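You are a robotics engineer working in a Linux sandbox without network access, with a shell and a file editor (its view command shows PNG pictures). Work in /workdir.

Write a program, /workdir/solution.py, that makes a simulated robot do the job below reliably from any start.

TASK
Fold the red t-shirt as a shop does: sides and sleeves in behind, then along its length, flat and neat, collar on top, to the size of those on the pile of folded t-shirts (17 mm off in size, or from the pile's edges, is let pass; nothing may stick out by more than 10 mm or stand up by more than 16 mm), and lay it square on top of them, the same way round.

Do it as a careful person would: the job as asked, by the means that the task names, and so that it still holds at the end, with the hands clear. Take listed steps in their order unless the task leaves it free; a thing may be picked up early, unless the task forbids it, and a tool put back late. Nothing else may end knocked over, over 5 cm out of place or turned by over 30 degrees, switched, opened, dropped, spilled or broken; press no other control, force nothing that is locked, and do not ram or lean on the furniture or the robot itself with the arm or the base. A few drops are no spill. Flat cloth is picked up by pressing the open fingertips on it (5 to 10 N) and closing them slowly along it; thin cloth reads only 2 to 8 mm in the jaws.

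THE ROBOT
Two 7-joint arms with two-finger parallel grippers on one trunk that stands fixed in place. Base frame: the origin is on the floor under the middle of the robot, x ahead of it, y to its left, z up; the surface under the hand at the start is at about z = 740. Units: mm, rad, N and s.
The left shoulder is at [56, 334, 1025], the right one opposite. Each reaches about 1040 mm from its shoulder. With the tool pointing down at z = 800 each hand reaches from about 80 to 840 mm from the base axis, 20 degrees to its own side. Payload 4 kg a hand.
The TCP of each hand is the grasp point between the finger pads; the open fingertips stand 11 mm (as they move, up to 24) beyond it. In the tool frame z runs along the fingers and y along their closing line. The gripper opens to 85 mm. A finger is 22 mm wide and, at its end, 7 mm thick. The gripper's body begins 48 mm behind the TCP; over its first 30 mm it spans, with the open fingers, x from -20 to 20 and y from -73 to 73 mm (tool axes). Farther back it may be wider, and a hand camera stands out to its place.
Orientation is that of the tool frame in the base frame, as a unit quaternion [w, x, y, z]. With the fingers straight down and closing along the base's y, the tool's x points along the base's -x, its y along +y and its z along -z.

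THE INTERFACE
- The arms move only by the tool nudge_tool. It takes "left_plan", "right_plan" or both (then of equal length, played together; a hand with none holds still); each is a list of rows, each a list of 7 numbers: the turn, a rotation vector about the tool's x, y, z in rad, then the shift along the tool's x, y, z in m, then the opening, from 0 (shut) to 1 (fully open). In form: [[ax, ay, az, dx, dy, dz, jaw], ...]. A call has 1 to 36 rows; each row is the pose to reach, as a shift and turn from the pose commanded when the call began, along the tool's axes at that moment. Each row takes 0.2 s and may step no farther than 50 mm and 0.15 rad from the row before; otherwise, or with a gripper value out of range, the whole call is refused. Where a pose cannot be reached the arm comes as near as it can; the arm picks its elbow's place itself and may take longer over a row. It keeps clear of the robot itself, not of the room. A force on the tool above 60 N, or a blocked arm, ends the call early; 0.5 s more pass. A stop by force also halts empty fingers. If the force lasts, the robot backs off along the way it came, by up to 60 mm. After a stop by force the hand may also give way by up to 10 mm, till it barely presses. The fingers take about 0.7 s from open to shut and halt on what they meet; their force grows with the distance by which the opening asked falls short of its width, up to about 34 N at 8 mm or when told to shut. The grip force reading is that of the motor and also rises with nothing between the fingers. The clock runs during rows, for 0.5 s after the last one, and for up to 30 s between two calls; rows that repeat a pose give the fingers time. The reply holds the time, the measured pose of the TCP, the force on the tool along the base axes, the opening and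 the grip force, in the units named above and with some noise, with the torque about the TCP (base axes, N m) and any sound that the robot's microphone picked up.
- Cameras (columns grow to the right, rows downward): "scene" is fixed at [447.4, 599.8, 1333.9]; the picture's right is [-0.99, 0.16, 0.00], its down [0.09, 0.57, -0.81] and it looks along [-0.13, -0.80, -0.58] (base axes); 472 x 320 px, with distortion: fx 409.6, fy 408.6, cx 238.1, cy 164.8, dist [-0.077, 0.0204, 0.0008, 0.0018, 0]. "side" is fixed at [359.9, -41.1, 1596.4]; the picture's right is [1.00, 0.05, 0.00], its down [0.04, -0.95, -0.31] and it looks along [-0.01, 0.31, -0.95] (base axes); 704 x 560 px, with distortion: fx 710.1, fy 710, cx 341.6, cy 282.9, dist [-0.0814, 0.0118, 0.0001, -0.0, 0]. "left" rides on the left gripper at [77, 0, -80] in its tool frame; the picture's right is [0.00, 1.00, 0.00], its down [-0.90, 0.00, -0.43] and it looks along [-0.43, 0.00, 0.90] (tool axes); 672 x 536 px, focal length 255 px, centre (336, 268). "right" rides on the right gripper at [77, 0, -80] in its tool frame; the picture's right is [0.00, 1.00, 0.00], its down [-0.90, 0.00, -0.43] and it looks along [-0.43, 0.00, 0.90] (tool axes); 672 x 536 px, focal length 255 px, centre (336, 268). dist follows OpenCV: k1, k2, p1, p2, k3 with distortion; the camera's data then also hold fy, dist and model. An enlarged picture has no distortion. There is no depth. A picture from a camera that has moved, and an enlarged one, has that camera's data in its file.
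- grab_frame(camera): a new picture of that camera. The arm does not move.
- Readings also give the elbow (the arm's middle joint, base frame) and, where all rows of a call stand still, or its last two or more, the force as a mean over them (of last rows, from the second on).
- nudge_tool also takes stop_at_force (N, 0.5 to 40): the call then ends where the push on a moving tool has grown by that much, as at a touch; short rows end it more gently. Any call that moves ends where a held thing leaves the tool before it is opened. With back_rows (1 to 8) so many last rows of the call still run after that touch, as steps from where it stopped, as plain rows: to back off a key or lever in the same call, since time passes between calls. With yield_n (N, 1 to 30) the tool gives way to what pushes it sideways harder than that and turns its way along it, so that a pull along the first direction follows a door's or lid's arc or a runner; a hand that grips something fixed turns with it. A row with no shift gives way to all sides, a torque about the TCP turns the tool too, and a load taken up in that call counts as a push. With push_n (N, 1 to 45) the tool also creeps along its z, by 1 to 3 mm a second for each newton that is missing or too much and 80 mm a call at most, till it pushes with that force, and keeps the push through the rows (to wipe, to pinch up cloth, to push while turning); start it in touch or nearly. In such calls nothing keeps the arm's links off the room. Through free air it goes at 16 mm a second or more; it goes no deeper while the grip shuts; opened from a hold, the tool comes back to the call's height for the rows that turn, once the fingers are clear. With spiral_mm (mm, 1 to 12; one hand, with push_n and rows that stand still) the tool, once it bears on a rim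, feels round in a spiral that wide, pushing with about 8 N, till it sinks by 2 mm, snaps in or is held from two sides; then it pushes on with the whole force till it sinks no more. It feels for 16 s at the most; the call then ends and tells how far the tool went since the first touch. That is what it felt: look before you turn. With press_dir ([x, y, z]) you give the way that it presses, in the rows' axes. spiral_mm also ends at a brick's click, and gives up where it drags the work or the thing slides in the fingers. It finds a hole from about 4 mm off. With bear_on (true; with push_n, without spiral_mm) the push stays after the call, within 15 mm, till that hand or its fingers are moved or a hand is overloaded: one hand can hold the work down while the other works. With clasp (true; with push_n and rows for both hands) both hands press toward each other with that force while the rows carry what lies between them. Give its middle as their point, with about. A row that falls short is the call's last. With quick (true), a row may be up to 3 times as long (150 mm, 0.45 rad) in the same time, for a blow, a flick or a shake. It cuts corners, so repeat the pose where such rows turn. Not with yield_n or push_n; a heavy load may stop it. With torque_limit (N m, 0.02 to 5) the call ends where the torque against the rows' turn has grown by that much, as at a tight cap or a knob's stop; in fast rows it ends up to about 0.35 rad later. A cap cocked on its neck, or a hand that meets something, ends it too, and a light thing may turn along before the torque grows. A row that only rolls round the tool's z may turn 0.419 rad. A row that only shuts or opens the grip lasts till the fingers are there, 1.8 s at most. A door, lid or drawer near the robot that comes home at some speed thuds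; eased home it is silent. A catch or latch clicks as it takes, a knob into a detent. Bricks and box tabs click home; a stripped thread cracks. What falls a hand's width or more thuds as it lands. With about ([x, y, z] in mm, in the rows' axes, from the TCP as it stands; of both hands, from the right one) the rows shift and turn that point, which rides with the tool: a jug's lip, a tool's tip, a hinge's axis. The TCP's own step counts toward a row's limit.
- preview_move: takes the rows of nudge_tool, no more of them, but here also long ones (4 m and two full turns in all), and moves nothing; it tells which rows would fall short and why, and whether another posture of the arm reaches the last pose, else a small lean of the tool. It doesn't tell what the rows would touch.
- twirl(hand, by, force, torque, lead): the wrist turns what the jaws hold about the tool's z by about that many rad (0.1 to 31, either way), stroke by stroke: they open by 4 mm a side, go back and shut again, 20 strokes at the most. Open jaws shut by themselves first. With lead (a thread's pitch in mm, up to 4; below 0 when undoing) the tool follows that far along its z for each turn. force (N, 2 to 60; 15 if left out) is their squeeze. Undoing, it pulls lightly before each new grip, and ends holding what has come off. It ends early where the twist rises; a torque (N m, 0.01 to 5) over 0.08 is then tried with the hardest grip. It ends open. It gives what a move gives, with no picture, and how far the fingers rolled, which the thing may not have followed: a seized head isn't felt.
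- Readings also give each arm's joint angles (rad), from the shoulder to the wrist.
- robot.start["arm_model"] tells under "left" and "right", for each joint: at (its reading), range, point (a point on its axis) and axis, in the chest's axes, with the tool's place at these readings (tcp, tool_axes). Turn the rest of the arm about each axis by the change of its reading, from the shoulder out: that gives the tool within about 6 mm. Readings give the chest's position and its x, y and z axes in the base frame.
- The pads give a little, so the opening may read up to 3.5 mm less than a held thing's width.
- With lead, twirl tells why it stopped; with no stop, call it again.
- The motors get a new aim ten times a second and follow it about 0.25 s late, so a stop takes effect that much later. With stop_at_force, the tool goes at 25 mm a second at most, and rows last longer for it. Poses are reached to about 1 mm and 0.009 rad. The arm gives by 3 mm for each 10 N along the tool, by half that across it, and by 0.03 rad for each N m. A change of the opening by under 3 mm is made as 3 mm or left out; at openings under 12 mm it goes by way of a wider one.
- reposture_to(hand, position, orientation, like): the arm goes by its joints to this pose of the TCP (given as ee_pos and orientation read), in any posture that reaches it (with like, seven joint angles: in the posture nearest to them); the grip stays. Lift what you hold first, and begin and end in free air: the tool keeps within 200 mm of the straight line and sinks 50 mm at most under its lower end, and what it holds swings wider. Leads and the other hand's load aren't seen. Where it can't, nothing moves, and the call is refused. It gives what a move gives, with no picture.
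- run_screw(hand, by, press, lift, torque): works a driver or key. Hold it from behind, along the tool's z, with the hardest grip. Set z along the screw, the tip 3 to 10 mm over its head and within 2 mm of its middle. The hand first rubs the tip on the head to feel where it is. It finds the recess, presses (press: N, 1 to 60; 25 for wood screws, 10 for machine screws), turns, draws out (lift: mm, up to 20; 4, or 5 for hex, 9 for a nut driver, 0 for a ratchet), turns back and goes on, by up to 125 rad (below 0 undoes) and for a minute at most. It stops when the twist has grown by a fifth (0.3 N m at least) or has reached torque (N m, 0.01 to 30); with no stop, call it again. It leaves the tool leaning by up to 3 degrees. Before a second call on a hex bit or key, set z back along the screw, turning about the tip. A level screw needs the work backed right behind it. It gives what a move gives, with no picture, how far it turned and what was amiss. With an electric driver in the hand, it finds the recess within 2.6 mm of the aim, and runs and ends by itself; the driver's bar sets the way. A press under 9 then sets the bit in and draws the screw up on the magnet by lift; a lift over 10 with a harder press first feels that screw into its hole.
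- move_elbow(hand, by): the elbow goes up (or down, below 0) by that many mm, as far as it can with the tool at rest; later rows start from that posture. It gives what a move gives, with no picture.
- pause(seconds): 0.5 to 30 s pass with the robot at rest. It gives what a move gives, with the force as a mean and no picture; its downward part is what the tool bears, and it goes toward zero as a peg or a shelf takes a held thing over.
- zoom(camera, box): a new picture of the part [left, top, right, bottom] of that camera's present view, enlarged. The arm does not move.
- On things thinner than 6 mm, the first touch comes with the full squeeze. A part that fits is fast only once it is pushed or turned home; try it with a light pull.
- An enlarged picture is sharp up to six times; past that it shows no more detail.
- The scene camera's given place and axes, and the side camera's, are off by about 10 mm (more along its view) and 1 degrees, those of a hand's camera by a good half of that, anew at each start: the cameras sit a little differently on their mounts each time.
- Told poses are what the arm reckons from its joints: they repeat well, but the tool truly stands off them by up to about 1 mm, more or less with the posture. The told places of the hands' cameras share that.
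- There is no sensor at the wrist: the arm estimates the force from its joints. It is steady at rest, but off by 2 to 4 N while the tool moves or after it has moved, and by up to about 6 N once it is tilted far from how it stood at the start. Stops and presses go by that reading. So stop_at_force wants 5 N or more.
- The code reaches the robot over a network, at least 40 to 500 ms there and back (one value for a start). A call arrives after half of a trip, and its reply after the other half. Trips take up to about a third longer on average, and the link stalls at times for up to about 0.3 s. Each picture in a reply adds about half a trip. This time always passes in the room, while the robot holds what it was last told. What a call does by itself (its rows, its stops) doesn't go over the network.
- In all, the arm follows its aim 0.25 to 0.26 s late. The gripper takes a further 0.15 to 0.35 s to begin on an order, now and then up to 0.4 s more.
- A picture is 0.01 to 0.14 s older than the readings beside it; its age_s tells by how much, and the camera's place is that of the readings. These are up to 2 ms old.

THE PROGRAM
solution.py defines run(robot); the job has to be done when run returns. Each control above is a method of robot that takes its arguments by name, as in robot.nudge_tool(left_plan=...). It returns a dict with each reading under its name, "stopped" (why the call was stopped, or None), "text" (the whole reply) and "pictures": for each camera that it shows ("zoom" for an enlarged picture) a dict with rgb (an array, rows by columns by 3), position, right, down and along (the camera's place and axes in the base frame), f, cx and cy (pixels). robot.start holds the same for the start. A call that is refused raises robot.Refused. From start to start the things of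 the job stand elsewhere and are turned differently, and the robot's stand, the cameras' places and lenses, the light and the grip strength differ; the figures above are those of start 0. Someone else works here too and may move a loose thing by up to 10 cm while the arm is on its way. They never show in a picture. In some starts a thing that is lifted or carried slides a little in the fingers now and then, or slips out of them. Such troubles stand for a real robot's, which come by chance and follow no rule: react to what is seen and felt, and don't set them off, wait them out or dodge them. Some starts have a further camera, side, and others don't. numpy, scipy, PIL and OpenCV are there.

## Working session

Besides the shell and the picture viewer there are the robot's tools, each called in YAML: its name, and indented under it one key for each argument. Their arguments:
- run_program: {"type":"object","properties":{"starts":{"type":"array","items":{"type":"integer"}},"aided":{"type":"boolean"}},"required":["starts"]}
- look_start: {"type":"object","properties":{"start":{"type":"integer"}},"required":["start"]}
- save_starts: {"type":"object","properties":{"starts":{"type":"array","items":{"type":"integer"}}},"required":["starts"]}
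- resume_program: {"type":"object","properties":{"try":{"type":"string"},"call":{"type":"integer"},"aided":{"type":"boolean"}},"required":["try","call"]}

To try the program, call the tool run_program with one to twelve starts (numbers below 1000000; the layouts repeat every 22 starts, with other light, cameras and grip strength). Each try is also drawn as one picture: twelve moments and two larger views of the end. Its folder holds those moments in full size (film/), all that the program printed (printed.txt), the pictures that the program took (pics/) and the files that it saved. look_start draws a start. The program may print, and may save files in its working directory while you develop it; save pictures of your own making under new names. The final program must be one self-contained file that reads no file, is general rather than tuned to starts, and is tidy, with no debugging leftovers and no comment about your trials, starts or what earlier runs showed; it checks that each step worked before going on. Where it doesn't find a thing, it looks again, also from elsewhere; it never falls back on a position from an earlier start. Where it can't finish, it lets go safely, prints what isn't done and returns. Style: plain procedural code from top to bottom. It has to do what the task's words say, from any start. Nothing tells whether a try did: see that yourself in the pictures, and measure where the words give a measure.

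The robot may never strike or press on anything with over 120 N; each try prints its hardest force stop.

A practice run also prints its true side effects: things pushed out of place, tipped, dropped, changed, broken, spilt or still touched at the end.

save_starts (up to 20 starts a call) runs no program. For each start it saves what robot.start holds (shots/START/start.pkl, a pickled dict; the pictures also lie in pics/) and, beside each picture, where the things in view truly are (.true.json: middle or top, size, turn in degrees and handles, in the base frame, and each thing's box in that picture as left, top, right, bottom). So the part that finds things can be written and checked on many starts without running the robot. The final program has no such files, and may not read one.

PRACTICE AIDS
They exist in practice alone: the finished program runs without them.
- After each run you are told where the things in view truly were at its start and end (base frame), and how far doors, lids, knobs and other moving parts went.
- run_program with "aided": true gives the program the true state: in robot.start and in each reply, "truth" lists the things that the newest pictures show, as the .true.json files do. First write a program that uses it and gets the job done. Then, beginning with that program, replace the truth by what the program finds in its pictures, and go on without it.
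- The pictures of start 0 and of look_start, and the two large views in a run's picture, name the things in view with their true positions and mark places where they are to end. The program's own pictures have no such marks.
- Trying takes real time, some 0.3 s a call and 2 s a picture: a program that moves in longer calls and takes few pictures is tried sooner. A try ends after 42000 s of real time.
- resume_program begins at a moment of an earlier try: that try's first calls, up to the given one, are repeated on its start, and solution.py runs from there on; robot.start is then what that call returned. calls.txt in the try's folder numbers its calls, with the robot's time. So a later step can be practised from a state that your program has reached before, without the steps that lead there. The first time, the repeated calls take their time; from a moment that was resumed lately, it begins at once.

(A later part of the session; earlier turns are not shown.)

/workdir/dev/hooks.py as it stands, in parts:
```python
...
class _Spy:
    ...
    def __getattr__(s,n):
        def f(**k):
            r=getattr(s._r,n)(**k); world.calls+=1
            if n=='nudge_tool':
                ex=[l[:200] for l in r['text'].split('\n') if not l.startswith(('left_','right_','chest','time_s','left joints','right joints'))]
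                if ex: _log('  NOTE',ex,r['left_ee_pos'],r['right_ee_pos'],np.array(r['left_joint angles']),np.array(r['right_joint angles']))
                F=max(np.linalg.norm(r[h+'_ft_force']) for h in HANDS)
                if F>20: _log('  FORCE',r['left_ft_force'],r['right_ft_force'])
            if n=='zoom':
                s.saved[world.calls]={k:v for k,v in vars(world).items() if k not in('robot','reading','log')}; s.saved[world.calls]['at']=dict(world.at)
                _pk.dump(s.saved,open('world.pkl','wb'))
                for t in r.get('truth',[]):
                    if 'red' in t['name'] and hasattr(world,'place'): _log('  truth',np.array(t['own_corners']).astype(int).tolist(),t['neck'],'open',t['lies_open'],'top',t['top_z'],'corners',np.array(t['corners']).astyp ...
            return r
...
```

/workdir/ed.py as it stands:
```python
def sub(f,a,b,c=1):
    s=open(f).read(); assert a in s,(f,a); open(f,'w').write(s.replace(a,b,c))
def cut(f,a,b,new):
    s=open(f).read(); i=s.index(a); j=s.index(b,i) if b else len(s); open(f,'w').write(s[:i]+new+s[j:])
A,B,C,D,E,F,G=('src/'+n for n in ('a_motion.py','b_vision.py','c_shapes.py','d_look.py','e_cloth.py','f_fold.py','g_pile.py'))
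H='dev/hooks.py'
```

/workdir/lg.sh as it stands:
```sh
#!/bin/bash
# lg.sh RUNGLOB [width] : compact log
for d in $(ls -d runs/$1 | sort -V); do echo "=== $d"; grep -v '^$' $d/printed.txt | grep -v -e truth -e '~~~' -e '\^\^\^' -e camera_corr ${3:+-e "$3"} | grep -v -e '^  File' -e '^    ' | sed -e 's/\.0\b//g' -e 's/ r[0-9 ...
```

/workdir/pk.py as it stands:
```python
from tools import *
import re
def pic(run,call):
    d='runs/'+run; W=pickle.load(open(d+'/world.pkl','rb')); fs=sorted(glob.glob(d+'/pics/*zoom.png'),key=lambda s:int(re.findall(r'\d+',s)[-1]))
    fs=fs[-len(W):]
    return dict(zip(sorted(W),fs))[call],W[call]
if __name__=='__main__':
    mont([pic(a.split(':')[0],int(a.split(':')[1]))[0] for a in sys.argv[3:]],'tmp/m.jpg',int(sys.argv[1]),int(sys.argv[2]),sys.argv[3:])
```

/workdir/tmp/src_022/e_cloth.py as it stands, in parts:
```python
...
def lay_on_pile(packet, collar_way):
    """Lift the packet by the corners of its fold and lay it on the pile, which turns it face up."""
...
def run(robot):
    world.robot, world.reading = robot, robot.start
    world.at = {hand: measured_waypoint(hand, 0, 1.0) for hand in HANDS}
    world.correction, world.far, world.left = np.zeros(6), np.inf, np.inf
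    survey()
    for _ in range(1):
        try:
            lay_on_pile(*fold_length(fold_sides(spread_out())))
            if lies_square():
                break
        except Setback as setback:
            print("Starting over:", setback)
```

```bash
cd /workdir; ./lg.sh '029_*' 175 'pinch (\|find_pile\|] fold_length\|] lay_on_pile\|edges_in_place False'
```

```text
=== runs/029_start10
[18 40s]   survey layout 10 variant 1 err [-0,0.4] 1.4
[22 48s] draw_out
[35 87s] lay_by_hem
[44 123s]   E T T area 140902 print 0 [510.7,234.6] -85.2 [201,214]
[44 123s] lay_by_shoulders
[50 145s]   E T T area 142811 print 0 [511.9,235.5] -85.3 [237,223]
[58 166s] first [107.1,87.2]
[64 184s] sides [[100,105,102,95,94,92,91,85,80,77],[82,82,84,86,88,91,91,93,96,96]] [182,187,186,181,182,183,182,178,176,172]
[70 204s]   find_packet [547.9,-92.4] -86.4 [218.8,200.6] w [190,194,186]
[74 213s]   find_packet [547.2,-91.2] -86.2 [220.6,200.1] w [184,193,187]
Traceback (most recent call last):
TypeError: <run_path>._wrap.<locals>.f() argument after * must be an iterable,not types.SimpleNamespace
=== runs/029_start11
[16 37s]   survey layout 11 variant 2 err [-0.7,-0.3] 0.6
[18 40s] draw_out
[31 77s] lay_by_hem
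[40 108s]   E T T area 139078 print 0 [566.9,233.1] -85.3 [204,195]
[40 108s] lay_by_shoulders
[43 120s]   NOTE [right hand out of reach,approached as far as the arm can: row 25 (row 25: the arm would meet the other arm; short by 4 mm and 0 rad)] [747.5,-159.5,1082.7] [
[46 128s]   NOTE [stops so far: 1,stopped in row 2 (left hand): the arm was blocked (arm near the other arm); the commanded pose is now the measured one] [747.5,-159.5,1082.7]
Taking hold anew: stopped in row 2 (left hand): the arm was blocked (arm near the other arm); the commanded pose is now the measured one
[47 129s]   NOTE [stops so far: 1] [729.8,41.5,807.3] [434.3,4.6,812.7] [0.7,0.9,0.3,1.6,0.6,-0.1,-1.3] [0.6,0.9,-0,1.3,-0.2,1.2,-0.5]
[48 133s]   NOTE [right hand out of reach,approached as far as the arm can: row 3 (row 3: the arm would meet the other arm; short by 4 mm and 0 rad),stops so far: 1] [708.6,47
[51 136s]   NOTE [right hand out of reach,approached as far as the arm can: row 1 (row 1: the arm would meet the other arm; short by 4 mm and 0 rad),stops so far: 1] [708.9,47
[54 139s]   NOTE [stops so far: 2,stopped in row 2 (left hand): the arm was blocked (arm near the other arm); the commanded pose is now the measured one] [708.8,47.4,830] [440
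Starting over: stopped in row 2 (left hand): the arm was blocked (arm near the other arm); the commanded pose is now the measured one
=== runs/029_start12
[18 40s]   survey layout 12 variant 0 err [-2,-1.4] 1.4
[20 43s] draw_out
[34 87s] lay_by_hem
[43 123s]   E T F area 136576 print 0 [485.4,213.9] -81.5 [211,191]
[43 123s] lay_by_shoulders
[49 144s]   E T T area 147635 print 0 [511.9,235] -85.5 [231,238]
[59 174s] first [85.5,88.7]
[65 188s] sides [[74,74,73,73,75,76,77,79,80,79],[106,107,107,106,105,106,108,108,108,107]] [180,181,179,179,180,182,185,187,188,186]
[71 209s]   find_packet [529.7,-106.9] -85.1 [224.7,191.2] w [188,189,182]
[75 219s]   find_packet [528.9,-105.2] -84.6 [225.2,190.2] w [186,189,184]
Traceback (most recent call last):
TypeError: <run_path>._wrap.<locals>.f() argument after * must be an iterable,not types.SimpleNamespace
=== runs/029_start13
[18 44s]   survey layout 13 variant 1 err [-0.5,0.8] 0.1
[20 47s] draw_out
[32 84s] lay_by_hem
[41 121s]   E T F area 134435 print 0 [578,225.7] -86.4 [204,182]
[41 121s] lay_by_shoulders
[48 148s]   E T T area 140823 print 0 [570.4,237.6] -85.1 [234,208]
[56 172s] first [89.1,91.6]
[62 188s] sides [[92,91,87,85,84,82,80,79,77,77],[84,87,89,89,91,94,96,98,100,100]] [176,177,176,174,175,176,176,177,177,177]
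[66 198s]   NOTE [right hand out of reach,approached as far as the arm can: row 2 (row 2: the arm would meet the other arm; short by 13 mm and 0 rad)] [658.6,-153.7,793.5] [52
[71 206s]   find_packet [600.7,-92.4] -93.3 [196.1,191.2] w [179,177,190]
[75 216s]   find_packet [600.3,-90.6] -93 [198.7,191] w [170,177,190]
Traceback (most recent call last):
TypeError: <run_path>._wrap.<locals>.f() argument after * must be an iterable,not types.SimpleNamespace
=== runs/029_start14
[18 39s]   survey layout 14 variant 2 err [-0.1,1.6] 0.3
[24 48s] draw_out
[36 82s] spread_by_tip
[42 104s] lay_by_hem
[51 140s]   E T T area 136577 print 0 [517,58.2] -85.8 [197,196]
[51 140s] lay_by_shoulders
[54 145s]   NOTE [right hand out of reach,approached as far as the arm can: row 30 (row 30: the arm would meet the other arm; short by 17 mm and 0 rad)] [686.3,-264.4,1012.6] 
[57 154s]   NOTE [right hand out of reach,approached as far as the arm can: row 1 (row 1: the arm would meet the other arm; short by 13 mm and 0.017 rad)] [685.2,-264.9,1017.8
[60 157s]   NOTE [right hand out of reach,approached as far as the arm can: row 1 (row 1: the arm would meet the other arm; short by 12 mm and 0 rad)] [685.8,-265.6,1017] [392
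Taking hold anew: an arm fell short
[64 165s] lay_by_hem
[69 179s]   pinch failed {left: [687,-300,0,8,0,0,0],right: [410,-339,0,8,0,0,0]}
Taking hold anew: the cloth wasnt caught
[74 190s] draw_out
[87 230s] spread_by_tip
[93 251s] lay_by_hem
[102 284s]   E T T area 136259 print 4729 [513.3,60.2] -84.9 [196,197]
[102 284s] turn_over
[113 322s] draw_out
[115 325s]   NOTE [stops so far: 1,stopped in row 8 (left hand): the arm was blocked; the commanded pose is now the measured one] [747.8,-119.1,772.7] [402.2,-512.6,1025.7] [0
[115 329s]   pinch failed {left: [764,-133,0,-89,0,0,0]}
Taking hold anew: stopped in row 8 (left hand): the arm was blocked; the commanded pose is now the measured one
[116 329s]   NOTE [stops so far: 1] [749,-121.1,781.6] [399.7,-382.1,1022.9] [0.7,1.3,0.4,0.5,-0.5,1,1.1] [0,0.1,0.2,1.8,-0,1.2,0.2]
[117 331s]   NOTE [stops so far: 1] [399.2,379.6,1025.3] [399.9,-381.6,1023] [0.7,0.1,1,1.8,-0.1,1.2,0.3] [0,0.1,0.2,1.8,-0,1.2,0.2]
[118 334s]   NOTE [stops so far: 1] [399.8,380.9,1024] [478.6,-155.9,1207.4] [0.7,0.2,1,1.8,-0.1,1.2,0.3] [0.4,0.2,-0,1.1,0.1,1.7,-0.4]
[120 340s]   NOTE [stops so far: 1] [400.2,379,1023.7] [478.6,-155.9,1207.3] [-0.1,0.1,0.1,1.8,-0,1.2,0.1] [0.4,0.2,-0,1.1,0.1,1.7,-0.4]
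[121 340s] draw_out
[122 340s]   NOTE [stops so far: 1] [400.1,379.1,1023.9] [401.4,-473.5,1023.2] [-0.1,0.1,0.1,1.8,-0,1.2,0.1] [-0.2,0.2,0.3,1.7,-0.1,1.2,0.5]
[123 343s]   NOTE [stops so far: 1] [336.7,-95.7,826.1] [401.1,-472.8,1022.6] [0.7,0.8,-0.5,1.6,0.4,0.9,0.7] [-0.2,0.2,0.3,1.7,-0.1,1.2,0.5]
[124 346s]   NOTE [stops so far: 1] [335.9,-95.3,766.2] [401,-472.8,1022.6] [0.7,0.9,-0.5,1.6,0.5,0.8,0.6] [-0.2,0.2,0.3,1.7,-0.1,1.2,0.5]
[125 349s]   NOTE [stops so far: 1] [500.9,-50.8,935] [401,-472.8,1022.7] [0.6,0.8,-0.2,1.1,0.1,1.3,-0.8] [-0.2,0.2,0.3,1.7,-0.1,1.2,0.5]
[126 358s]   NOTE [stops so far: 1] [499.5,105.5,789.4] [401,-472.9,1022.5] [0.4,0.8,-0.2,1.7,0.2,0.7,-0.6] [-0.2,0.2,0.3,1.7,-0.1,1.2,0.5]
[127 360s]   NOTE [stops so far: 1] [499.9,105.5,789.6] [440,-134.4,1206.6] [0.4,0.8,-0.2,1.7,0.2,0.7,-0.6] [0.4,0.2,-0.1,1.2,0.1,1.7,-0.6]
[129 362s]   NOTE [stops so far: 1] [500,105.1,789.7] [468.3,-315.1,824.3] [0.4,0.8,-0.2,1.7,0.2,0.7,-0.6] [0.1,0.5,0.1,1.9,-0,0.7,-0.2]
[130 364s]   NOTE [stops so far: 1] [499.8,105.1,789.7] [471.3,-312.8,767.5] [0.4,0.8,-0.2,1.7,0.2,0.7,-0.6] [0.1,0.7,0,2,-0.1,0.5,-0.2]
[131 371s]   NOTE [stops so far: 1] [320.1,56.6,778.8] [319,-363.2,776.9] [0.7,0.6,-0.1,2.1,0.2,0.5,-1.1] [-0.1,0.5,0,2.4,-0,0.3,0]
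[132 377s]   NOTE [stops so far: 1] [320.1,55.1,848.9] [324,-363.4,849] [0.7,0.5,-0.2,2,0.1,0.7,-1] [-0.1,0.3,0,2.4,-0,0.5,0]
[133 379s]   NOTE [stops so far: 1] [400.9,380.3,1024.3] [481,-155.3,1206.1] [-0.1,0.1,0.1,1.8,-0,1.2,0.2] [0.3,0.2,-0.2,1.1,0.1,1.7,-0.5]
[134 381s] lay_by_hem
[135 381s]   NOTE [stops so far: 1] [624.4,-35.6,828.6] [599.4,-315.2,824.2] [0.9,1.2,1.2,0.8,-1.1,1.5,-1.7] [-0.5,1,-1,1.4,0.9,1.2,0.8]
[136 385s]   NOTE [stops so far: 1] [621.8,-35,765.7] [598.7,-313.6,766.7] [0.9,1.3,1.1,0.9,-1.1,1.4,-1.6] [-0.4,1.1,-0.9,1.5,0.9,1,0.8]
[137 388s]   NOTE [stops so far: 1] [642.3,121,1194.2] [366.1,92.4,1196.9] [0.4,0.6,0.1,0.5,-0.1,1.7,-0.4] [0.6,0.6,-0.9,0.7,0.6,1.9,-1.1]
[138 398s]   NOTE [stops so far: 1] [675.8,-334.6,767.6] [404.6,-372.8,769.2] [1,1.4,0.3,0.5,0,0.6,-1.1] [-1,0.9,-0.9,2,0.6,0.7,-0.2]
[139 401s]   NOTE [stops so far: 1] [637.2,-309.3,815.2] [406.8,-398.4,835.8] [1,1.3,0.3,0.5,0,0.8,-1.1] [-1.1,0.8,-1.1,2,0.5,0.9,-0.1]
[140 403s]   NOTE [stops so far: 1] [397.4,379.6,1024.3] [479.5,-156.8,1208.1] [0.1,0.1,0.3,1.8,-0,1.2,0.2] [-0.2,0.4,-1.1,1.1,0.5,1.8,-0.8]
[142 410s]   NOTE [stops so far: 1] [398.1,378.9,1024.1] [479.4,-155.7,1207.2] [0.1,0.1,0.3,1.8,-0,1.2,0.2] [0.4,0.2,0,1.1,0.1,1.7,-0.4]
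[143 411s]   E T T area 140658 print 4708 [518.9,54.8] -85.4 [202,194]
[143 411s] turn_over
[144 411s]   NOTE [stops so far: 1] [406.1,-369.9,832.7] [694.6,-338.4,824.5] [1.3,1.3,1.1,0.6,-1.1,1.3,-2.5] [-0.4,1.3,-1.2,1,1.1,1.5,1.2]
[145 415s]   NOTE [stops so far: 1] [407.7,-364.8,766.7] [693.8,-337,767.1] [1.3,1.4,1.1,0.6,-1.1,1.3,-2.5] [-0.4,1.3,-1.2,1,1.2,1.4,1.1]
[146 418s]   NOTE [stops so far: 1] [598.1,-58,1218.8] [392.1,-252,1222.5] [0.9,0.7,0.8,0.6,-0.6,1.6,0.4] [-0.7,0.2,-1.2,1.2,0.2,1.8,-1.3]
[147 426s]   NOTE [stops so far: 1] [679,-334,769.5] [403.6,-375.8,772.3] [1.1,1.4,0.8,0.5,-0.6,0.6,0.7] [-1,0.9,-1,2.1,0.7,0.7,-1.8]
[148 433s]   NOTE [stops so far: 1] [641.1,-308.5,814.4] [404.6,-397.9,835.3] [1.1,1.3,0.8,0.5,-0.6,0.9,0.7] [-1.1,0.9,-1.1,2,0.6,0.9,-1.7]
[149 435s]   NOTE [stops so far: 1] [400.3,377.5,1025.5] [478.6,-156,1207.3] [0.8,0.2,1.1,1.8,-0.1,1.2,0.3] [-0.3,0.5,-1.5,1.1,0.7,1.8,-0.9]
[151 445s]   NOTE [stops so far: 1] [400,378,1025.6] [479.1,-155.6,1207.1] [0.8,0.2,1.1,1.8,-0.1,1.2,0.3] [0.4,0.2,0,1.1,0.1,1.7,-0.4]
[153 450s]   NOTE [stops so far: 1] [399.5,379.9,1024] [478.9,-155.8,1207.4] [-0.1,0.1,0.1,1.8,-0,1.2,0.2] [0.4,0.2,0,1.1,0.1,1.7,-0.4]
[154 451s] draw_out
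[155 451s]   NOTE [stops so far: 1] [399.6,380,1024] [398.2,-484.3,1022.9] [-0.1,0.1,0.1,1.8,-0,1.2,0.2] [-0.2,0.2,0.3,1.7,-0.1,1.2,0.5]
[156 453s]   NOTE [stops so far: 1] [321.1,-102.6,824.9] [398.7,-483.1,1023.7] [0.7,0.8,-0.5,1.6,0.5,0.9,0.6] [-0.2,0.2,0.3,1.7,-0.1,1.2,0.5]
[157 456s]   NOTE [stops so far: 1] [321.9,-104.7,766.5] [398.6,-483.2,1023.8] [0.7,0.9,-0.5,1.6,0.5,0.8,0.6] [-0.2,0.2,0.3,1.7,-0.1,1.2,0.5]
[158 462s]   NOTE [stops so far: 1] [499,-50.2,935.1] [398.7,-483.2,1023.8] [0.6,0.8,-0.3,1.1,0.2,1.3,-0.8] [-0.2,0.2,0.3,1.7,-0.1,1.2,0.5]
[159 471s]   NOTE [stops so far: 1] [499.2,104.2,789.2] [398.7,-483.2,1023.7] [0.3,0.8,-0.3,1.7,0.3,0.7,-0.7] [-0.2,0.2,0.3,1.7,-0.1,1.2,0.5]
[160 473s]   NOTE [stops so far: 1] [499.3,104.7,789.4] [437,-134,1207] [0.3,0.8,-0.3,1.7,0.3,0.7,-0.7] [0.5,0.2,-0.1,1.2,0.1,1.7,-0.6]
[162 475s]   NOTE [stops so far: 1] [499.3,104.3,789.5] [470.7,-303.8,824] [0.3,0.8,-0.3,1.7,0.3,0.7,-0.7] [0.1,0.6,0.1,1.9,-0.1,0.7,-0.2]
[163 477s]   NOTE [stops so far: 1] [499.2,104.5,789.5] [472.1,-303.4,767.7] [0.3,0.8,-0.3,1.7,0.3,0.7,-0.7] [0.1,0.7,0.1,2,-0.1,0.5,-0.2]
[164 480s]   NOTE [stops so far: 1] [319.7,56.2,779.8] [319.2,-354.7,776.5] [0.6,0.6,-0.2,2.1,0.3,0.5,-1.1] [-0.1,0.5,0,2.4,-0.1,0.3,0]
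[165 486s]   NOTE [stops so far: 1] [321,55.3,848.9] [324.2,-354.5,847.6] [0.6,0.5,-0.3,2,0.2,0.7,-1.1] [-0,0.3,0.1,2.4,-0,0.5,0]
[166 489s]   NOTE [stops so far: 1] [399.5,380.7,1023.5] [480.7,-155.5,1206.8] [-0.2,0.1,-0,1.8,0,1.2,0.2] [0.3,0.2,-0.1,1.1,0.1,1.7,-0.5]
[167 492s] lay_by_hem
[168 492s]   NOTE [stops so far: 1] [619,-12.9,826.6] [613.9,-291.1,826.7] [0.9,1.2,1.1,0.9,-1,1.5,-1.7] [-0.4,1.1,-1.1,1.4,1,1.3,0.8]
[169 495s]   NOTE [stops so far: 1] [616.6,-11.3,766.1] [609.5,-292.1,766.5] [0.9,1.3,1,1,-1,1.3,-1.6] [-0.4,1.2,-1,1.4,1,1.2,0.8]
[170 502s]   NOTE [stops so far: 1] [644.7,117.7,1195.1] [365.8,93.9,1194.9] [0.4,0.6,0.1,0.5,-0.1,1.7,-0.4] [0.6,0.6,-1,0.7,0.6,1.9,-1.1]
[171 512s]   NOTE [stops so far: 1] [676.8,-333.3,767.5] [407,-375.4,770.9] [1,1.4,0.3,0.5,0.1,0.6,-1.2] [-1,1,-1,2,0.7,0.7,-0.2]
[172 516s]   NOTE [stops so far: 1] [636.5,-308.4,812.4] [408,-397.6,837.5] [1,1.3,0.2,0.6,0.1,0.8,-1.1] [-1.2,0.9,-1.1,2,0.6,0.9,-0.2]
[173 517s]   NOTE [stops so far: 1] [400.9,379.6,1024.2] [479.1,-156.9,1207.4] [0.1,0.1,0.3,1.8,-0,1.2,0.2] [-0.2,0.4,-1.2,1.1,0.5,1.7,-0.8]
[175 526s]   NOTE [stops so far: 1] [400.8,379.8,1024.2] [478.7,-155.8,1207] [0.1,0.1,0.3,1.8,-0,1.2,0.2] [0.5,0.2,0,1.1,0.1,1.7,-0.4]
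[176 527s]   E T T area 136551 print 4729 [525.1,56.8] -86.4 [189,196]
[176 527s] turn_over
[177 527s]   NOTE [stops so far: 1] [403.8,-353.5,803.7] [695.3,-338.8,827.1] [1.3,1.3,1.1,0.6,-1.1,1.3,-2.5] [-0.4,1.2,-1.1,1,1,1.4,1.2]
[178 531s]   NOTE [stops so far: 1] [407.6,-363.6,787.2] [691.9,-338.5,766.6] [1.3,1.3,1,0.6,-1.1,1.3,-2.5] [-0.4,1.3,-1.1,1,1,1.3,1.1]
[179 535s]   NOTE [stops so far: 1] [412,-358.3,787.3] [691.9,-338.6,766.6] [1.3,1.3,1,0.5,-1.1,1.3,-2.5] [-0.4,1.3,-1.1,1,1,1.3,1.1]
[180 537s]   NOTE [stops so far: 1] [412.5,-358.3,766.7] [691.9,-338.6,766.6] [1.3,1.4,1,0.5,-1.1,1.3,-2.5] [-0.4,1.3,-1.1,1,1,1.3,1.1]
[181 539s]   NOTE [stops so far: 1] [615,-89.2,1220.9] [371.2,-215.1,1218.7] [0.9,0.7,0.8,0.6,-0.6,1.5,0.7] [-0.5,0.1,-1,1.2,0.1,1.8,-1.6]
[182 547s]   NOTE [stops so far: 1] [676.1,-334.1,768.8] [406.3,-373.5,770.5] [1.1,1.4,0.8,0.6,-0.6,0.6,0.7] [-1,0.9,-0.9,2,0.6,0.6,-1.7]
[183 553s]   NOTE [stops so far: 1] [637.1,-310.2,816.8] [407.3,-398.1,836.2] [1.1,1.3,0.8,0.5,-0.6,0.9,0.7] [-1.1,0.8,-1,2,0.5,0.8,-1.6]
[184 555s]   NOTE [stops so far: 1] [398.4,379.7,1024.2] [478.8,-153.5,1206.3] [0.6,0.1,0.9,1.8,-0.1,1.2,0.3] [-0.3,0.5,-1.4,1.1,0.7,1.8,-0.9]
[186 563s]   NOTE [stops so far: 1] [398.8,379.4,1024.3] [478.7,-155.4,1207.4] [0.6,0.1,0.9,1.8,-0.1,1.2,0.3] [0.4,0.2,-0,1.1,0.1,1.7,-0.4]
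[188 567s]   NOTE [stops so far: 1] [400.5,379.2,1024.1] [478.8,-155.4,1207.3] [-0.1,0.1,0,1.8,-0,1.2,0.2] [0.4,0.2,-0,1.1,0.1,1.7,-0.4]
[189 568s] draw_out
[190 568s]   NOTE [stops so far: 1] [400.3,379.8,1024.4] [401.6,-476.6,1023.6] [-0.1,0.1,0,1.8,-0,1.2,0.2] [-0.2,0.2,0.3,1.7,-0.1,1.2,0.5]
[191 571s]   NOTE [stops so far: 1] [336.7,-96.1,822.9] [401.6,-476.4,1023.5] [0.7,0.8,-0.5,1.6,0.4,0.9,0.6] [-0.2,0.2,0.3,1.7,-0.1,1.2,0.5]
[192 573s]   NOTE [stops so far: 1] [334.7,-98.3,766.7] [401.6,-476.4,1023.6] [0.7,0.9,-0.4,1.6,0.5,0.8,0.5] [-0.2,0.2,0.3,1.7,-0.1,1.2,0.5]
[193 580s]   NOTE [stops so far: 1] [500.1,-50.1,935.4] [401.6,-476.4,1023.6] [0.6,0.8,-0.3,1.1,0.2,1.3,-0.8] [-0.2,0.2,0.3,1.7,-0.1,1.2,0.5]
[194 589s]   NOTE [stops so far: 1] [499.7,105.7,789.2] [401.6,-476.5,1023.5] [0.3,0.8,-0.3,1.7,0.3,0.8,-0.7] [-0.2,0.2,0.3,1.7,-0.1,1.2,0.5]
[195 590s]   NOTE [stops so far: 1] [500.2,105.7,790.2] [437.6,-137,1205.8] [0.3,0.8,-0.3,1.7,0.3,0.8,-0.7] [0.4,0.2,-0.1,1.2,0.1,1.7,-0.5]
[197 593s]   NOTE [stops so far: 1] [500.1,105.8,790.2] [476.8,-300.5,824.3] [0.3,0.8,-0.3,1.7,0.3,0.8,-0.7] [0.1,0.6,0.1,1.9,-0.1,0.7,-0.2]
[198 596s]   NOTE [stops so far: 1] [500.1,105.8,790.2] [476.6,-301.3,766.5] [0.3,0.8,-0.3,1.7,0.3,0.8,-0.7] [0.1,0.7,0.1,2,-0.1,0.5,-0.2]
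[199 599s]   NOTE [stops so far: 1] [319.7,56,778.6] [321.2,-353.4,778] [0.7,0.6,-0.2,2.1,0.3,0.5,-1.1] [-0,0.5,0.1,2.4,-0.1,0.3,-0]
[200 606s]   NOTE [stops so far: 1] [320.3,56.2,848.9] [322.8,-352.1,848.3] [0.6,0.5,-0.3,2,0.2,0.7,-1.1] [-0,0.3,0.1,2.4,-0,0.5,-0]
[201 608s]   NOTE [stops so far: 1] [399.5,380.1,1023.3] [480.4,-155.1,1206.5] [-0.2,0.1,-0,1.8,0,1.2,0.1] [0.3,0.2,-0.1,1.1,0.1,1.7,-0.5]
[202 611s] lay_by_hem
[203 611s]   NOTE [stops so far: 1] [619.9,-41.4,830.4] [584.2,-315.4,825.5] [0.9,1.2,1.1,0.8,-1,1.5,-1.7] [-0.5,1,-1,1.5,0.9,1.1,0.8]
[204 614s]   NOTE [stops so far: 1] [614.2,-39.8,765.8] [586.1,-315.8,766.8] [0.9,1.3,1,0.9,-1,1.4,-1.6] [-0.5,1.1,-0.9,1.5,1,1,0.7]
[205 621s]   NOTE [stops so far: 1] [650.8,29.7,1104.6] [375.5,1,1111] [0.5,0.8,0.1,0.5,-0,1.6,-0.6] [0.2,0.5,-1,1.2,0.4,1.6,-1.1]
[206 632s]   NOTE [stops so far: 1] [674,-332.4,766.9] [407.9,-373.3,771.1] [1,1.4,0.3,0.5,0.1,0.6,-1.2] [-1,0.9,-0.9,2,0.7,0.7,-0.2]
[207 635s]   NOTE [stops so far: 1] [636.1,-312.4,817.3] [409.5,-397.8,835.9] [1,1.3,0.2,0.5,0.1,0.8,-1.1] [-1.1,0.9,-1.1,2,0.5,0.9,-0.1]
[208 637s]   NOTE [stops so far: 1] [401.9,380.3,1021.5] [480.1,-155.4,1207.1] [0.1,0.1,0.3,1.8,-0,1.2,0.2] [-0.2,0.4,-1.2,1.1,0.5,1.8,-0.8]
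[210 645s]   NOTE [stops so far: 1] [402.1,380.3,1021.5] [478.9,-155,1206.7] [0.1,0.1,0.3,1.8,-0,1.2,0.2] [0.4,0.2,-0,1.1,0.1,1.6,-0.4]
[211 646s]   E T T area 138260 print 4696 [521.3,55.1] -86.2 [195,200]
[211 646s] turn_over
[212 646s]   NOTE [stops so far: 1] [404.3,-364,826.5] [691.7,-341.4,822.8] [1.3,1.3,1,0.6,-1,1.3,-2.5] [-0.4,1.2,-1.1,1,1,1.4,1.2]
[213 651s]   NOTE [stops so far: 1] [404.6,-363.3,766.6] [691.1,-343.3,766.8] [1.3,1.4,1,0.5,-1,1.3,-2.5] [-0.4,1.3,-1.1,1.1,1,1.3,1.2]
[214 653s]   NOTE [stops so far: 1] [618.9,-86.5,1219.4] [370.5,-214,1222.3] [0.9,0.7,0.7,0.6,-0.6,1.5,0.7] [-0.5,0.1,-1,1.2,0.1,1.8,-1.6]
[215 662s]   NOTE [stops so far: 1] [678.9,-334.7,769.2] [401.5,-373.2,771.6] [1.1,1.4,0.8,0.5,-0.6,0.6,0.6] [-1,0.9,-0.9,2.1,0.6,0.6,-1.7]
[216 669s]   NOTE [stops so far: 1] [641.3,-309.8,816.8] [404.8,-399.4,834.9] [1.1,1.3,0.8,0.5,-0.6,0.9,0.7] [-1.1,0.8,-1,2,0.5,0.8,-1.6]
[217 670s]   NOTE [stops so far: 1] [402.6,380.4,1024] [479.1,-155.7,1207] [0.6,0.2,0.9,1.8,-0.1,1.2,0.3] [-0.2,0.5,-1.4,1.1,0.7,1.8,-0.9]
[219 680s]   NOTE [stops so far: 1] [402.5,380.6,1024] [478.9,-155.8,1207.5] [0.6,0.2,0.9,1.8,-0.1,1.2,0.3] [0.4,0.2,-0,1.1,0.1,1.7,-0.4]
[221 685s]   NOTE [stops so far: 1] [400.7,380.3,1023] [478.8,-155.9,1207.5] [-0.1,0.1,0,1.8,-0,1.2,0.2] [0.4,0.2,-0,1.1,0.1,1.7,-0.4]
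[222 685s] draw_out
[223 685s]   NOTE [stops so far: 1] [400.7,380.1,1023.2] [398.9,-472,1021.9] [-0.1,0.1,0,1.8,-0,1.2,0.2] [-0.2,0.2,0.3,1.8,-0.1,1.2,0.5]
[224 687s]   NOTE [stops so far: 1] [337.9,-94.3,824.5] [399.2,-471.6,1021.9] [0.7,0.8,-0.5,1.6,0.5,0.9,0.8] [-0.2,0.2,0.3,1.8,-0.1,1.2,0.5]
[225 690s]   NOTE [stops so far: 1] [341.3,-92,766.6] [399.4,-471.2,1021.9] [0.7,0.9,-0.5,1.6,0.5,0.8,0.8] [-0.2,0.2,0.3,1.8,-0.1,1.2,0.5]
[226 696s]   NOTE [stops so far: 1] [499.3,-78.9,963.4] [399.4,-471.4,1021.8] [0.6,0.8,-0.3,1,0.2,1.4,-0.9] [-0.2,0.2,0.3,1.8,-0.1,1.2,0.5]
[227 704s]   NOTE [stops so far: 1] [500.4,103.3,790] [399.4,-471.3,1021.9] [0.3,0.8,-0.3,1.7,0.3,0.8,-0.7] [-0.2,0.2,0.3,1.8,-0.1,1.2,0.5]
[228 707s]   NOTE [stops so far: 1] [500.4,103.3,789.9] [438.2,-136.6,1207.1] [0.3,0.8,-0.3,1.7,0.3,0.8,-0.7] [0.4,0.2,-0.1,1.2,0.1,1.7,-0.5]
[230 709s]   NOTE [stops so far: 1] [500.4,103.3,789.8] [490.5,-309.2,825.5] [0.3,0.8,-0.3,1.7,0.3,0.8,-0.7] [0.1,0.6,0.1,1.9,-0.1,0.7,-0.2]
[231 711s]   NOTE [stops so far: 1] [500.2,103.5,789.9] [489,-306.8,769.1] [0.3,0.8,-0.3,1.7,0.3,0.8,-0.7] [0.1,0.7,0,1.9,-0.1,0.5,-0.1]
[232 718s]   NOTE [stops so far: 1] [320.1,56.6,777.8] [318.5,-358,775.8] [0.7,0.6,-0.2,2.1,0.3,0.5,-1.1] [-0.1,0.5,0,2.4,-0.1,0.3,0]
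[233 724s]   NOTE [stops so far: 1] [320.1,56,849] [324.8,-355.7,848.5] [0.6,0.5,-0.3,2,0.2,0.7,-1.1] [-0.1,0.3,0.1,2.4,-0,0.5,0]
Starting over: the shirt doesnt come to lie flat
=== runs/029_start15
[16 39s]   survey layout 15 variant 0 err [-1.4,-0.7] 1.8
[18 43s] draw_out
[30 86s] spread_by_tip
[36 103s] lay_by_hem
[45 136s]   E T T area 140134 print 0 [510.9,225.7] -84.8 [206,187]
[53 158s] first [90.3,98.5]
[59 172s] sides [[76,79,79,80,82,85,88,90,90,90],[99,98,99,99,101,102,101,100,99,98]] [175,177,178,179,183,187,189,189,188,188]
[65 192s]   find_packet [534.6,-107.8] -83.2 [219.4,195.3] w [190,192,192]
[69 204s]   find_packet [535.1,-107.5] -83.7 [222.2,194.4] w [186,192,191]
Traceback (most recent call last):
TypeError: <run_path>._wrap.<locals>.f() argument after * must be an iterable,not types.SimpleNamespace
=== runs/029_start16
[16 34s]   survey layout 16 variant 1 err [-0.7,0.4] 1.6
[18 37s] draw_out
[31 83s] lay_by_hem
[40 114s]   E T T area 143305 print 0 [554.7,227.6] -83.7 [214,190]
[40 114s] lay_by_shoulders
[47 133s]   E T T area 148633 print 0 [571,238.7] -85.2 [239,229]
[48 133s]   NOTE [stops so far: 1,stopped in row 7 (left hand): the arm was blocked; the commanded pose is now the measured one] [786.9,134.2,773.3] [748.3,-162.2,805.6] [0.2,
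[48 136s]   pinch failed {left: [806,133,0,-85,0,0,0],right: [752,-162,0,95,0,0,0]}
Starting over: stopped in row 7 (left hand): the arm was blocked; the commanded pose is now the measured one
=== runs/029_start17
[18 43s]   survey layout 17 variant 2 err [-2.7,1.5] -0.3
[20 46s] draw_out
[34 92s] spread_by_tip
[40 114s] lay_by_hem
[49 146s]   E T F area 132250 print 0 [521.1,227.1] -86.5 [198,184]
[49 146s] lay_by_shoulders
[52 152s]   NOTE [right hand out of reach,approached as far as the arm can: row 23 (row 23: the arm would meet the other arm; short by 4 mm and 0 rad)] [694.3,-193,1112.7] [39
[55 159s]   NOTE [right hand out of reach,approached as far as the arm can: row 2 (row 2: the arm would meet the other arm; short by 42 mm and 0.087 rad)] [692.4,-162.5,1087.9
[58 162s]   NOTE [right hand out of reach,approached as far as the arm can: row 1 (row 1: the arm would meet the other arm; short by 31 mm and 0.07 rad)] [693.5,-162.2,1086.8]
Taking hold anew: an arm fell short
[62 172s] lay_by_hem
[69 198s]   E T F area 133398 print 0 [523.1,228.5] -86.8 [216,194]
[69 198s] lay_by_shoulders
[72 204s]   NOTE [right hand out of reach,approached as far as the arm can: row 24 (row 24: the arm would meet the other arm; short by 42 mm and 0.087 rad)] [694.4,-162.8,1079
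[75 212s]   NOTE [left hand out of reach,approached as far as the arm can: row 1 (row 1: the arm would meet the other arm; short by 6 mm and 0.017 rad),right hand out of reach
[78 215s]   NOTE [left hand out of reach,approached as far as the arm can: row 1 (row 1: the arm would meet the other arm; short by 6 mm and 0.017 rad),right hand out of reach
Taking hold anew: an arm fell short
[82 224s] lay_by_hem
[89 250s]   E T F area 135291 print 0 [504.3,230.9] -84.3 [219,194]
[89 250s] lay_by_shoulders
[92 259s]   NOTE [right hand out of reach,approached as far as the arm can: row 24 (row 24: the arm would meet the other arm; short by 41 mm and 0.087 rad)] [692,-162.7,1087.4
[95 267s]   NOTE [right hand out of reach,approached as far as the arm can: row 1 (row 1: the arm would meet the other arm; short by 29 mm and 0.07 rad)] [692.7,-161.3,1088.1]
[98 270s]   NOTE [right hand out of reach,approached as far as the arm can: row 1 (row 1: the arm would meet the other arm; short by 29 mm and 0.052 rad)] [693,-163.2,1086] [3
Taking hold anew: an arm fell short
[102 279s] lay_by_hem
[111 305s] draw_out
[123 344s] lay_by_hem
[132 379s]   E T F area 132415 print 0 [511.4,225.5] -85 [195,174]
[132 379s] lay_by_shoulders
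[135 389s]   NOTE [right hand out of reach,approached as far as the arm can: row 23 (row 23: the arm would meet the other arm; short by 4 mm and 0 rad)] [692.3,-194.5,1110.7] 
[138 396s]   NOTE [right hand out of reach,approached as far as the arm can: row 2 (row 2: the arm would meet the other arm; short by 41 mm and 0.087 rad)] [692.3,-163.7,1088.
[141 399s]   NOTE [right hand out of reach,approached as far as the arm can: row 1 (row 1: the arm would meet the other arm; short by 29 mm and 0.07 rad)] [693.5,-162.6,1085.3
Taking hold anew: an arm fell short
[145 408s] lay_by_hem
[152 431s] draw_out
[164 468s] spread_by_tip
[172 493s]   E T F area 133001 print 4371 [499.4,277.3] -99.3 [237,184]
[172 493s] turn_over
[181 531s] draw_out
[194 570s] spread_by_tip
[200 591s] lay_by_hem
[209 624s]   E T F area 133989 print 4608 [533,229.9] -87.6 [187,203]
[209 624s] turn_over
Starting over: the shirt doesnt come to lie flat
=== runs/029_start18
[16 31s]   survey layout 18 variant 0 err [1,-1.3] 2.6
[18 34s] draw_out
[30 68s] lay_by_hem
[39 98s]   E T F area 147597 print 0 [563.2,239] -85.3 [206,195]
[39 98s] lay_by_shoulders
[46 118s]   E T F area 153035 print 0 [563.4,232.8] -85.6 [238,237]
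[46 118s] lay_by_shoulders
[53 137s]   E T T area 152457 print 0 [573.4,236.2] -87.3 [242,244]
[54 137s]   NOTE [stops so far: 1,stopped in row 7 (left hand): the arm was blocked; the commanded pose is now the measured one] [789.2,123.9,778.1] [742.2,-172.6,815.4] [0.2,
[54 141s]   pinch failed {left: [807,122,0,-87,0,0,0],right: [745,-172,0,93,0,0,0]}
Starting over: stopped in row 7 (left hand): the arm was blocked; the commanded pose is now the measured one
=== runs/029_start19
[18 43s]   survey layout 19 variant 1 err [-1.9,0.6] 0.9
[20 46s] draw_out
[32 87s] spread_by_tip
[38 107s] lay_by_hem
[47 141s]   E T T area 139410 print 0 [507.6,235.9] -85.9 [200,199]
[47 141s] lay_by_shoulders
[53 163s]   E T T area 145937 print 0 [506.1,232.9] -84.6 [232,222]
[63 190s] first [83.9,91.5]
[69 203s] sides [[76,75,74,72,73,74,76,79,79,80],[105,105,106,105,104,104,104,104,103,102]] [182,179,180,178,178,178,180,183,183,182]
[75 219s]   find_packet [540.7,-96.3] -83.6 [210.6,195.3] w [185,194,184]
[79 228s]   find_packet [540.1,-95.4] -83.2 [217.7,193.3] w [179,193,184]
Traceback (most recent call last):
TypeError: <run_path>._wrap.<locals>.f() argument after * must be an iterable,not types.SimpleNamespace
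=== runs/029_start20
[18 39s]   survey layout 20 variant 2 err [-1.9,1.9] -1.1
[20 42s] draw_out
[32 83s] spread_by_tip
[38 106s] spread_by_tip
[46 126s] draw_out
[58 168s] lay_by_hem
[67 201s]   E T F area 129692 print 4490 [516.9,226.5] -86 [199,183]
[67 201s] turn_over
[76 238s] draw_out
[89 276s] spread_by_tip
[97 299s]   E T F area 128046 print 0 [485.7,278.9] -97.1 [238,167]
[97 299s] lay_by_shoulders
[100 309s]   NOTE [right hand out of reach,approached as far as the arm can: row 25 (row 25: the arm would meet the other arm; short by 40 mm and 0.087 rad)] [693.3,-162.1,108
[103 318s]   NOTE [right hand out of reach,approached as far as the arm can: row 1 (row 1: the arm would meet the other arm; short by 27 mm and 0.07 rad)] [693.4,-162,1085.8] 
[106 321s]   NOTE [right hand out of reach,approached as far as the arm can: row 1 (row 1: the arm would meet the other arm; short by 27 mm and 0.052 rad)] [693.3,-162.1,1085.
Taking hold anew: an arm fell short
[110 328s] lay_by_hem
[117 350s] draw_out
[131 395s] lay_by_hem
[140 431s]   E T F area 129229 print 0 [497.5,226.6] -84.2 [196,193]
[140 431s] lay_by_shoulders
[143 439s]   NOTE [right hand out of reach,approached as far as the arm can: row 24 (row 24: the arm would meet the other arm; short by 38 mm and 0.087 rad)] [695,-161.3,1079.
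[146 447s]   NOTE [left hand out of reach,approached as far as the arm can: row 1 (row 1: the arm would meet the other arm; short by 3 mm and 0 rad),right hand out of reach,ap
[149 449s]   NOTE [left hand out of reach,approached as far as the arm can: row 1 (row 1: the arm would meet the other arm; short by 4 mm and 0.017 rad),right hand out of reac
Taking hold anew: an arm fell short
[153 458s] lay_by_hem
[160 479s] draw_out
[172 516s] lay_by_hem
[181 552s]   E T F area 129911 print 0 [492.3,225.9] -83.6 [206,181]
[181 552s] lay_by_shoulders
[184 561s]   NOTE [right hand out of reach,approached as far as the arm can: row 24 (row 24: the arm would meet the other arm; short by 42 mm and 0.087 rad)] [692.6,-163.3,108
[187 569s]   NOTE [right hand out of reach,approached as far as the arm can: row 1 (row 1: the arm would meet the other arm; short by 30 mm and 0.07 rad)] [693.2,-162.3,1086.7
[190 572s]   NOTE [right hand out of reach,approached as far as the arm can: row 1 (row 1: the arm would meet the other arm; short by 29 mm and 0.07 rad)] [693.1,-163.3,1086.4
Taking hold anew: an arm fell short
[196 588s] lay_by_hem
[203 611s] draw_out
[215 645s] lay_by_hem
Starting over: the shirt doesnt come to lie flat
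=== runs/029_start21
[18 39s]   survey layout 21 variant 0 err [-1.2,-1.5] 1.5
[20 41s] draw_out
[32 73s] lay_by_hem
[41 105s]   E T T area 143510 print 0 [522.7,233] -85.1 [207,200]
[49 124s] first [99.9,104.2]
[55 138s] sides [[100,101,100,99,100,100,99,98,95,96],[94,95,93,93,93,93,93,93,92,92]] [194,196,193,192,193,193,192,191,188,188]
[61 155s]   find_packet [561.4,-111.2] -83.5 [226.6,200.3] w [199,197,199]
[65 166s]   find_packet [560.9,-109.5] -82.9 [230.7,201.6] w [193,197,201]
Traceback (most recent call last):
TypeError: <run_path>._wrap.<locals>.f() argument after * must be an iterable,not types.SimpleNamespace
```

```bash
cd /workdir && python3 - <<'E'
from ed import *
sub(H,"'time_s','left joints'","'time_s','stops so far','left joints'")
sub(G,"lay_on_pile(*fold_length","lay_on_pile(fold_length")
E
python3 pk.py 5 340 029_start10:50 029_start10:64 029_start10:74 029_start12:65 029_start12:75 029_start13:62 029_start13:75 029_start15:59 029_start15:69 029_start19:69 029_start19:79 029_start21:55 029_start21:65 029_start14:113 029_start20:76; grep -h blocked runs/029_start1[68]/printed.txt | grep NOTE | cut -c100-400
```

```text
commanded pose is now the measured one'] [786.9, 134.2, 773.3] [748.3, -162.2, 805.6] [0.2, 1.3, -0.4, 0.5, 0.4, 1.2, 1.1] [0.1, 1.3, -1.0, 0.5, 0.9, 1.5, 1.2]
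commanded pose is now the measured one'] [789.2, 123.9, 778.1] [742.2, -172.6, 815.4] [0.2, 1.3, -0.7, 0.4, 0.7, 1.3, 1.1] [0.1, 1.3, -0.9, 0.5, 0.9, 1.5, 1.2]
```

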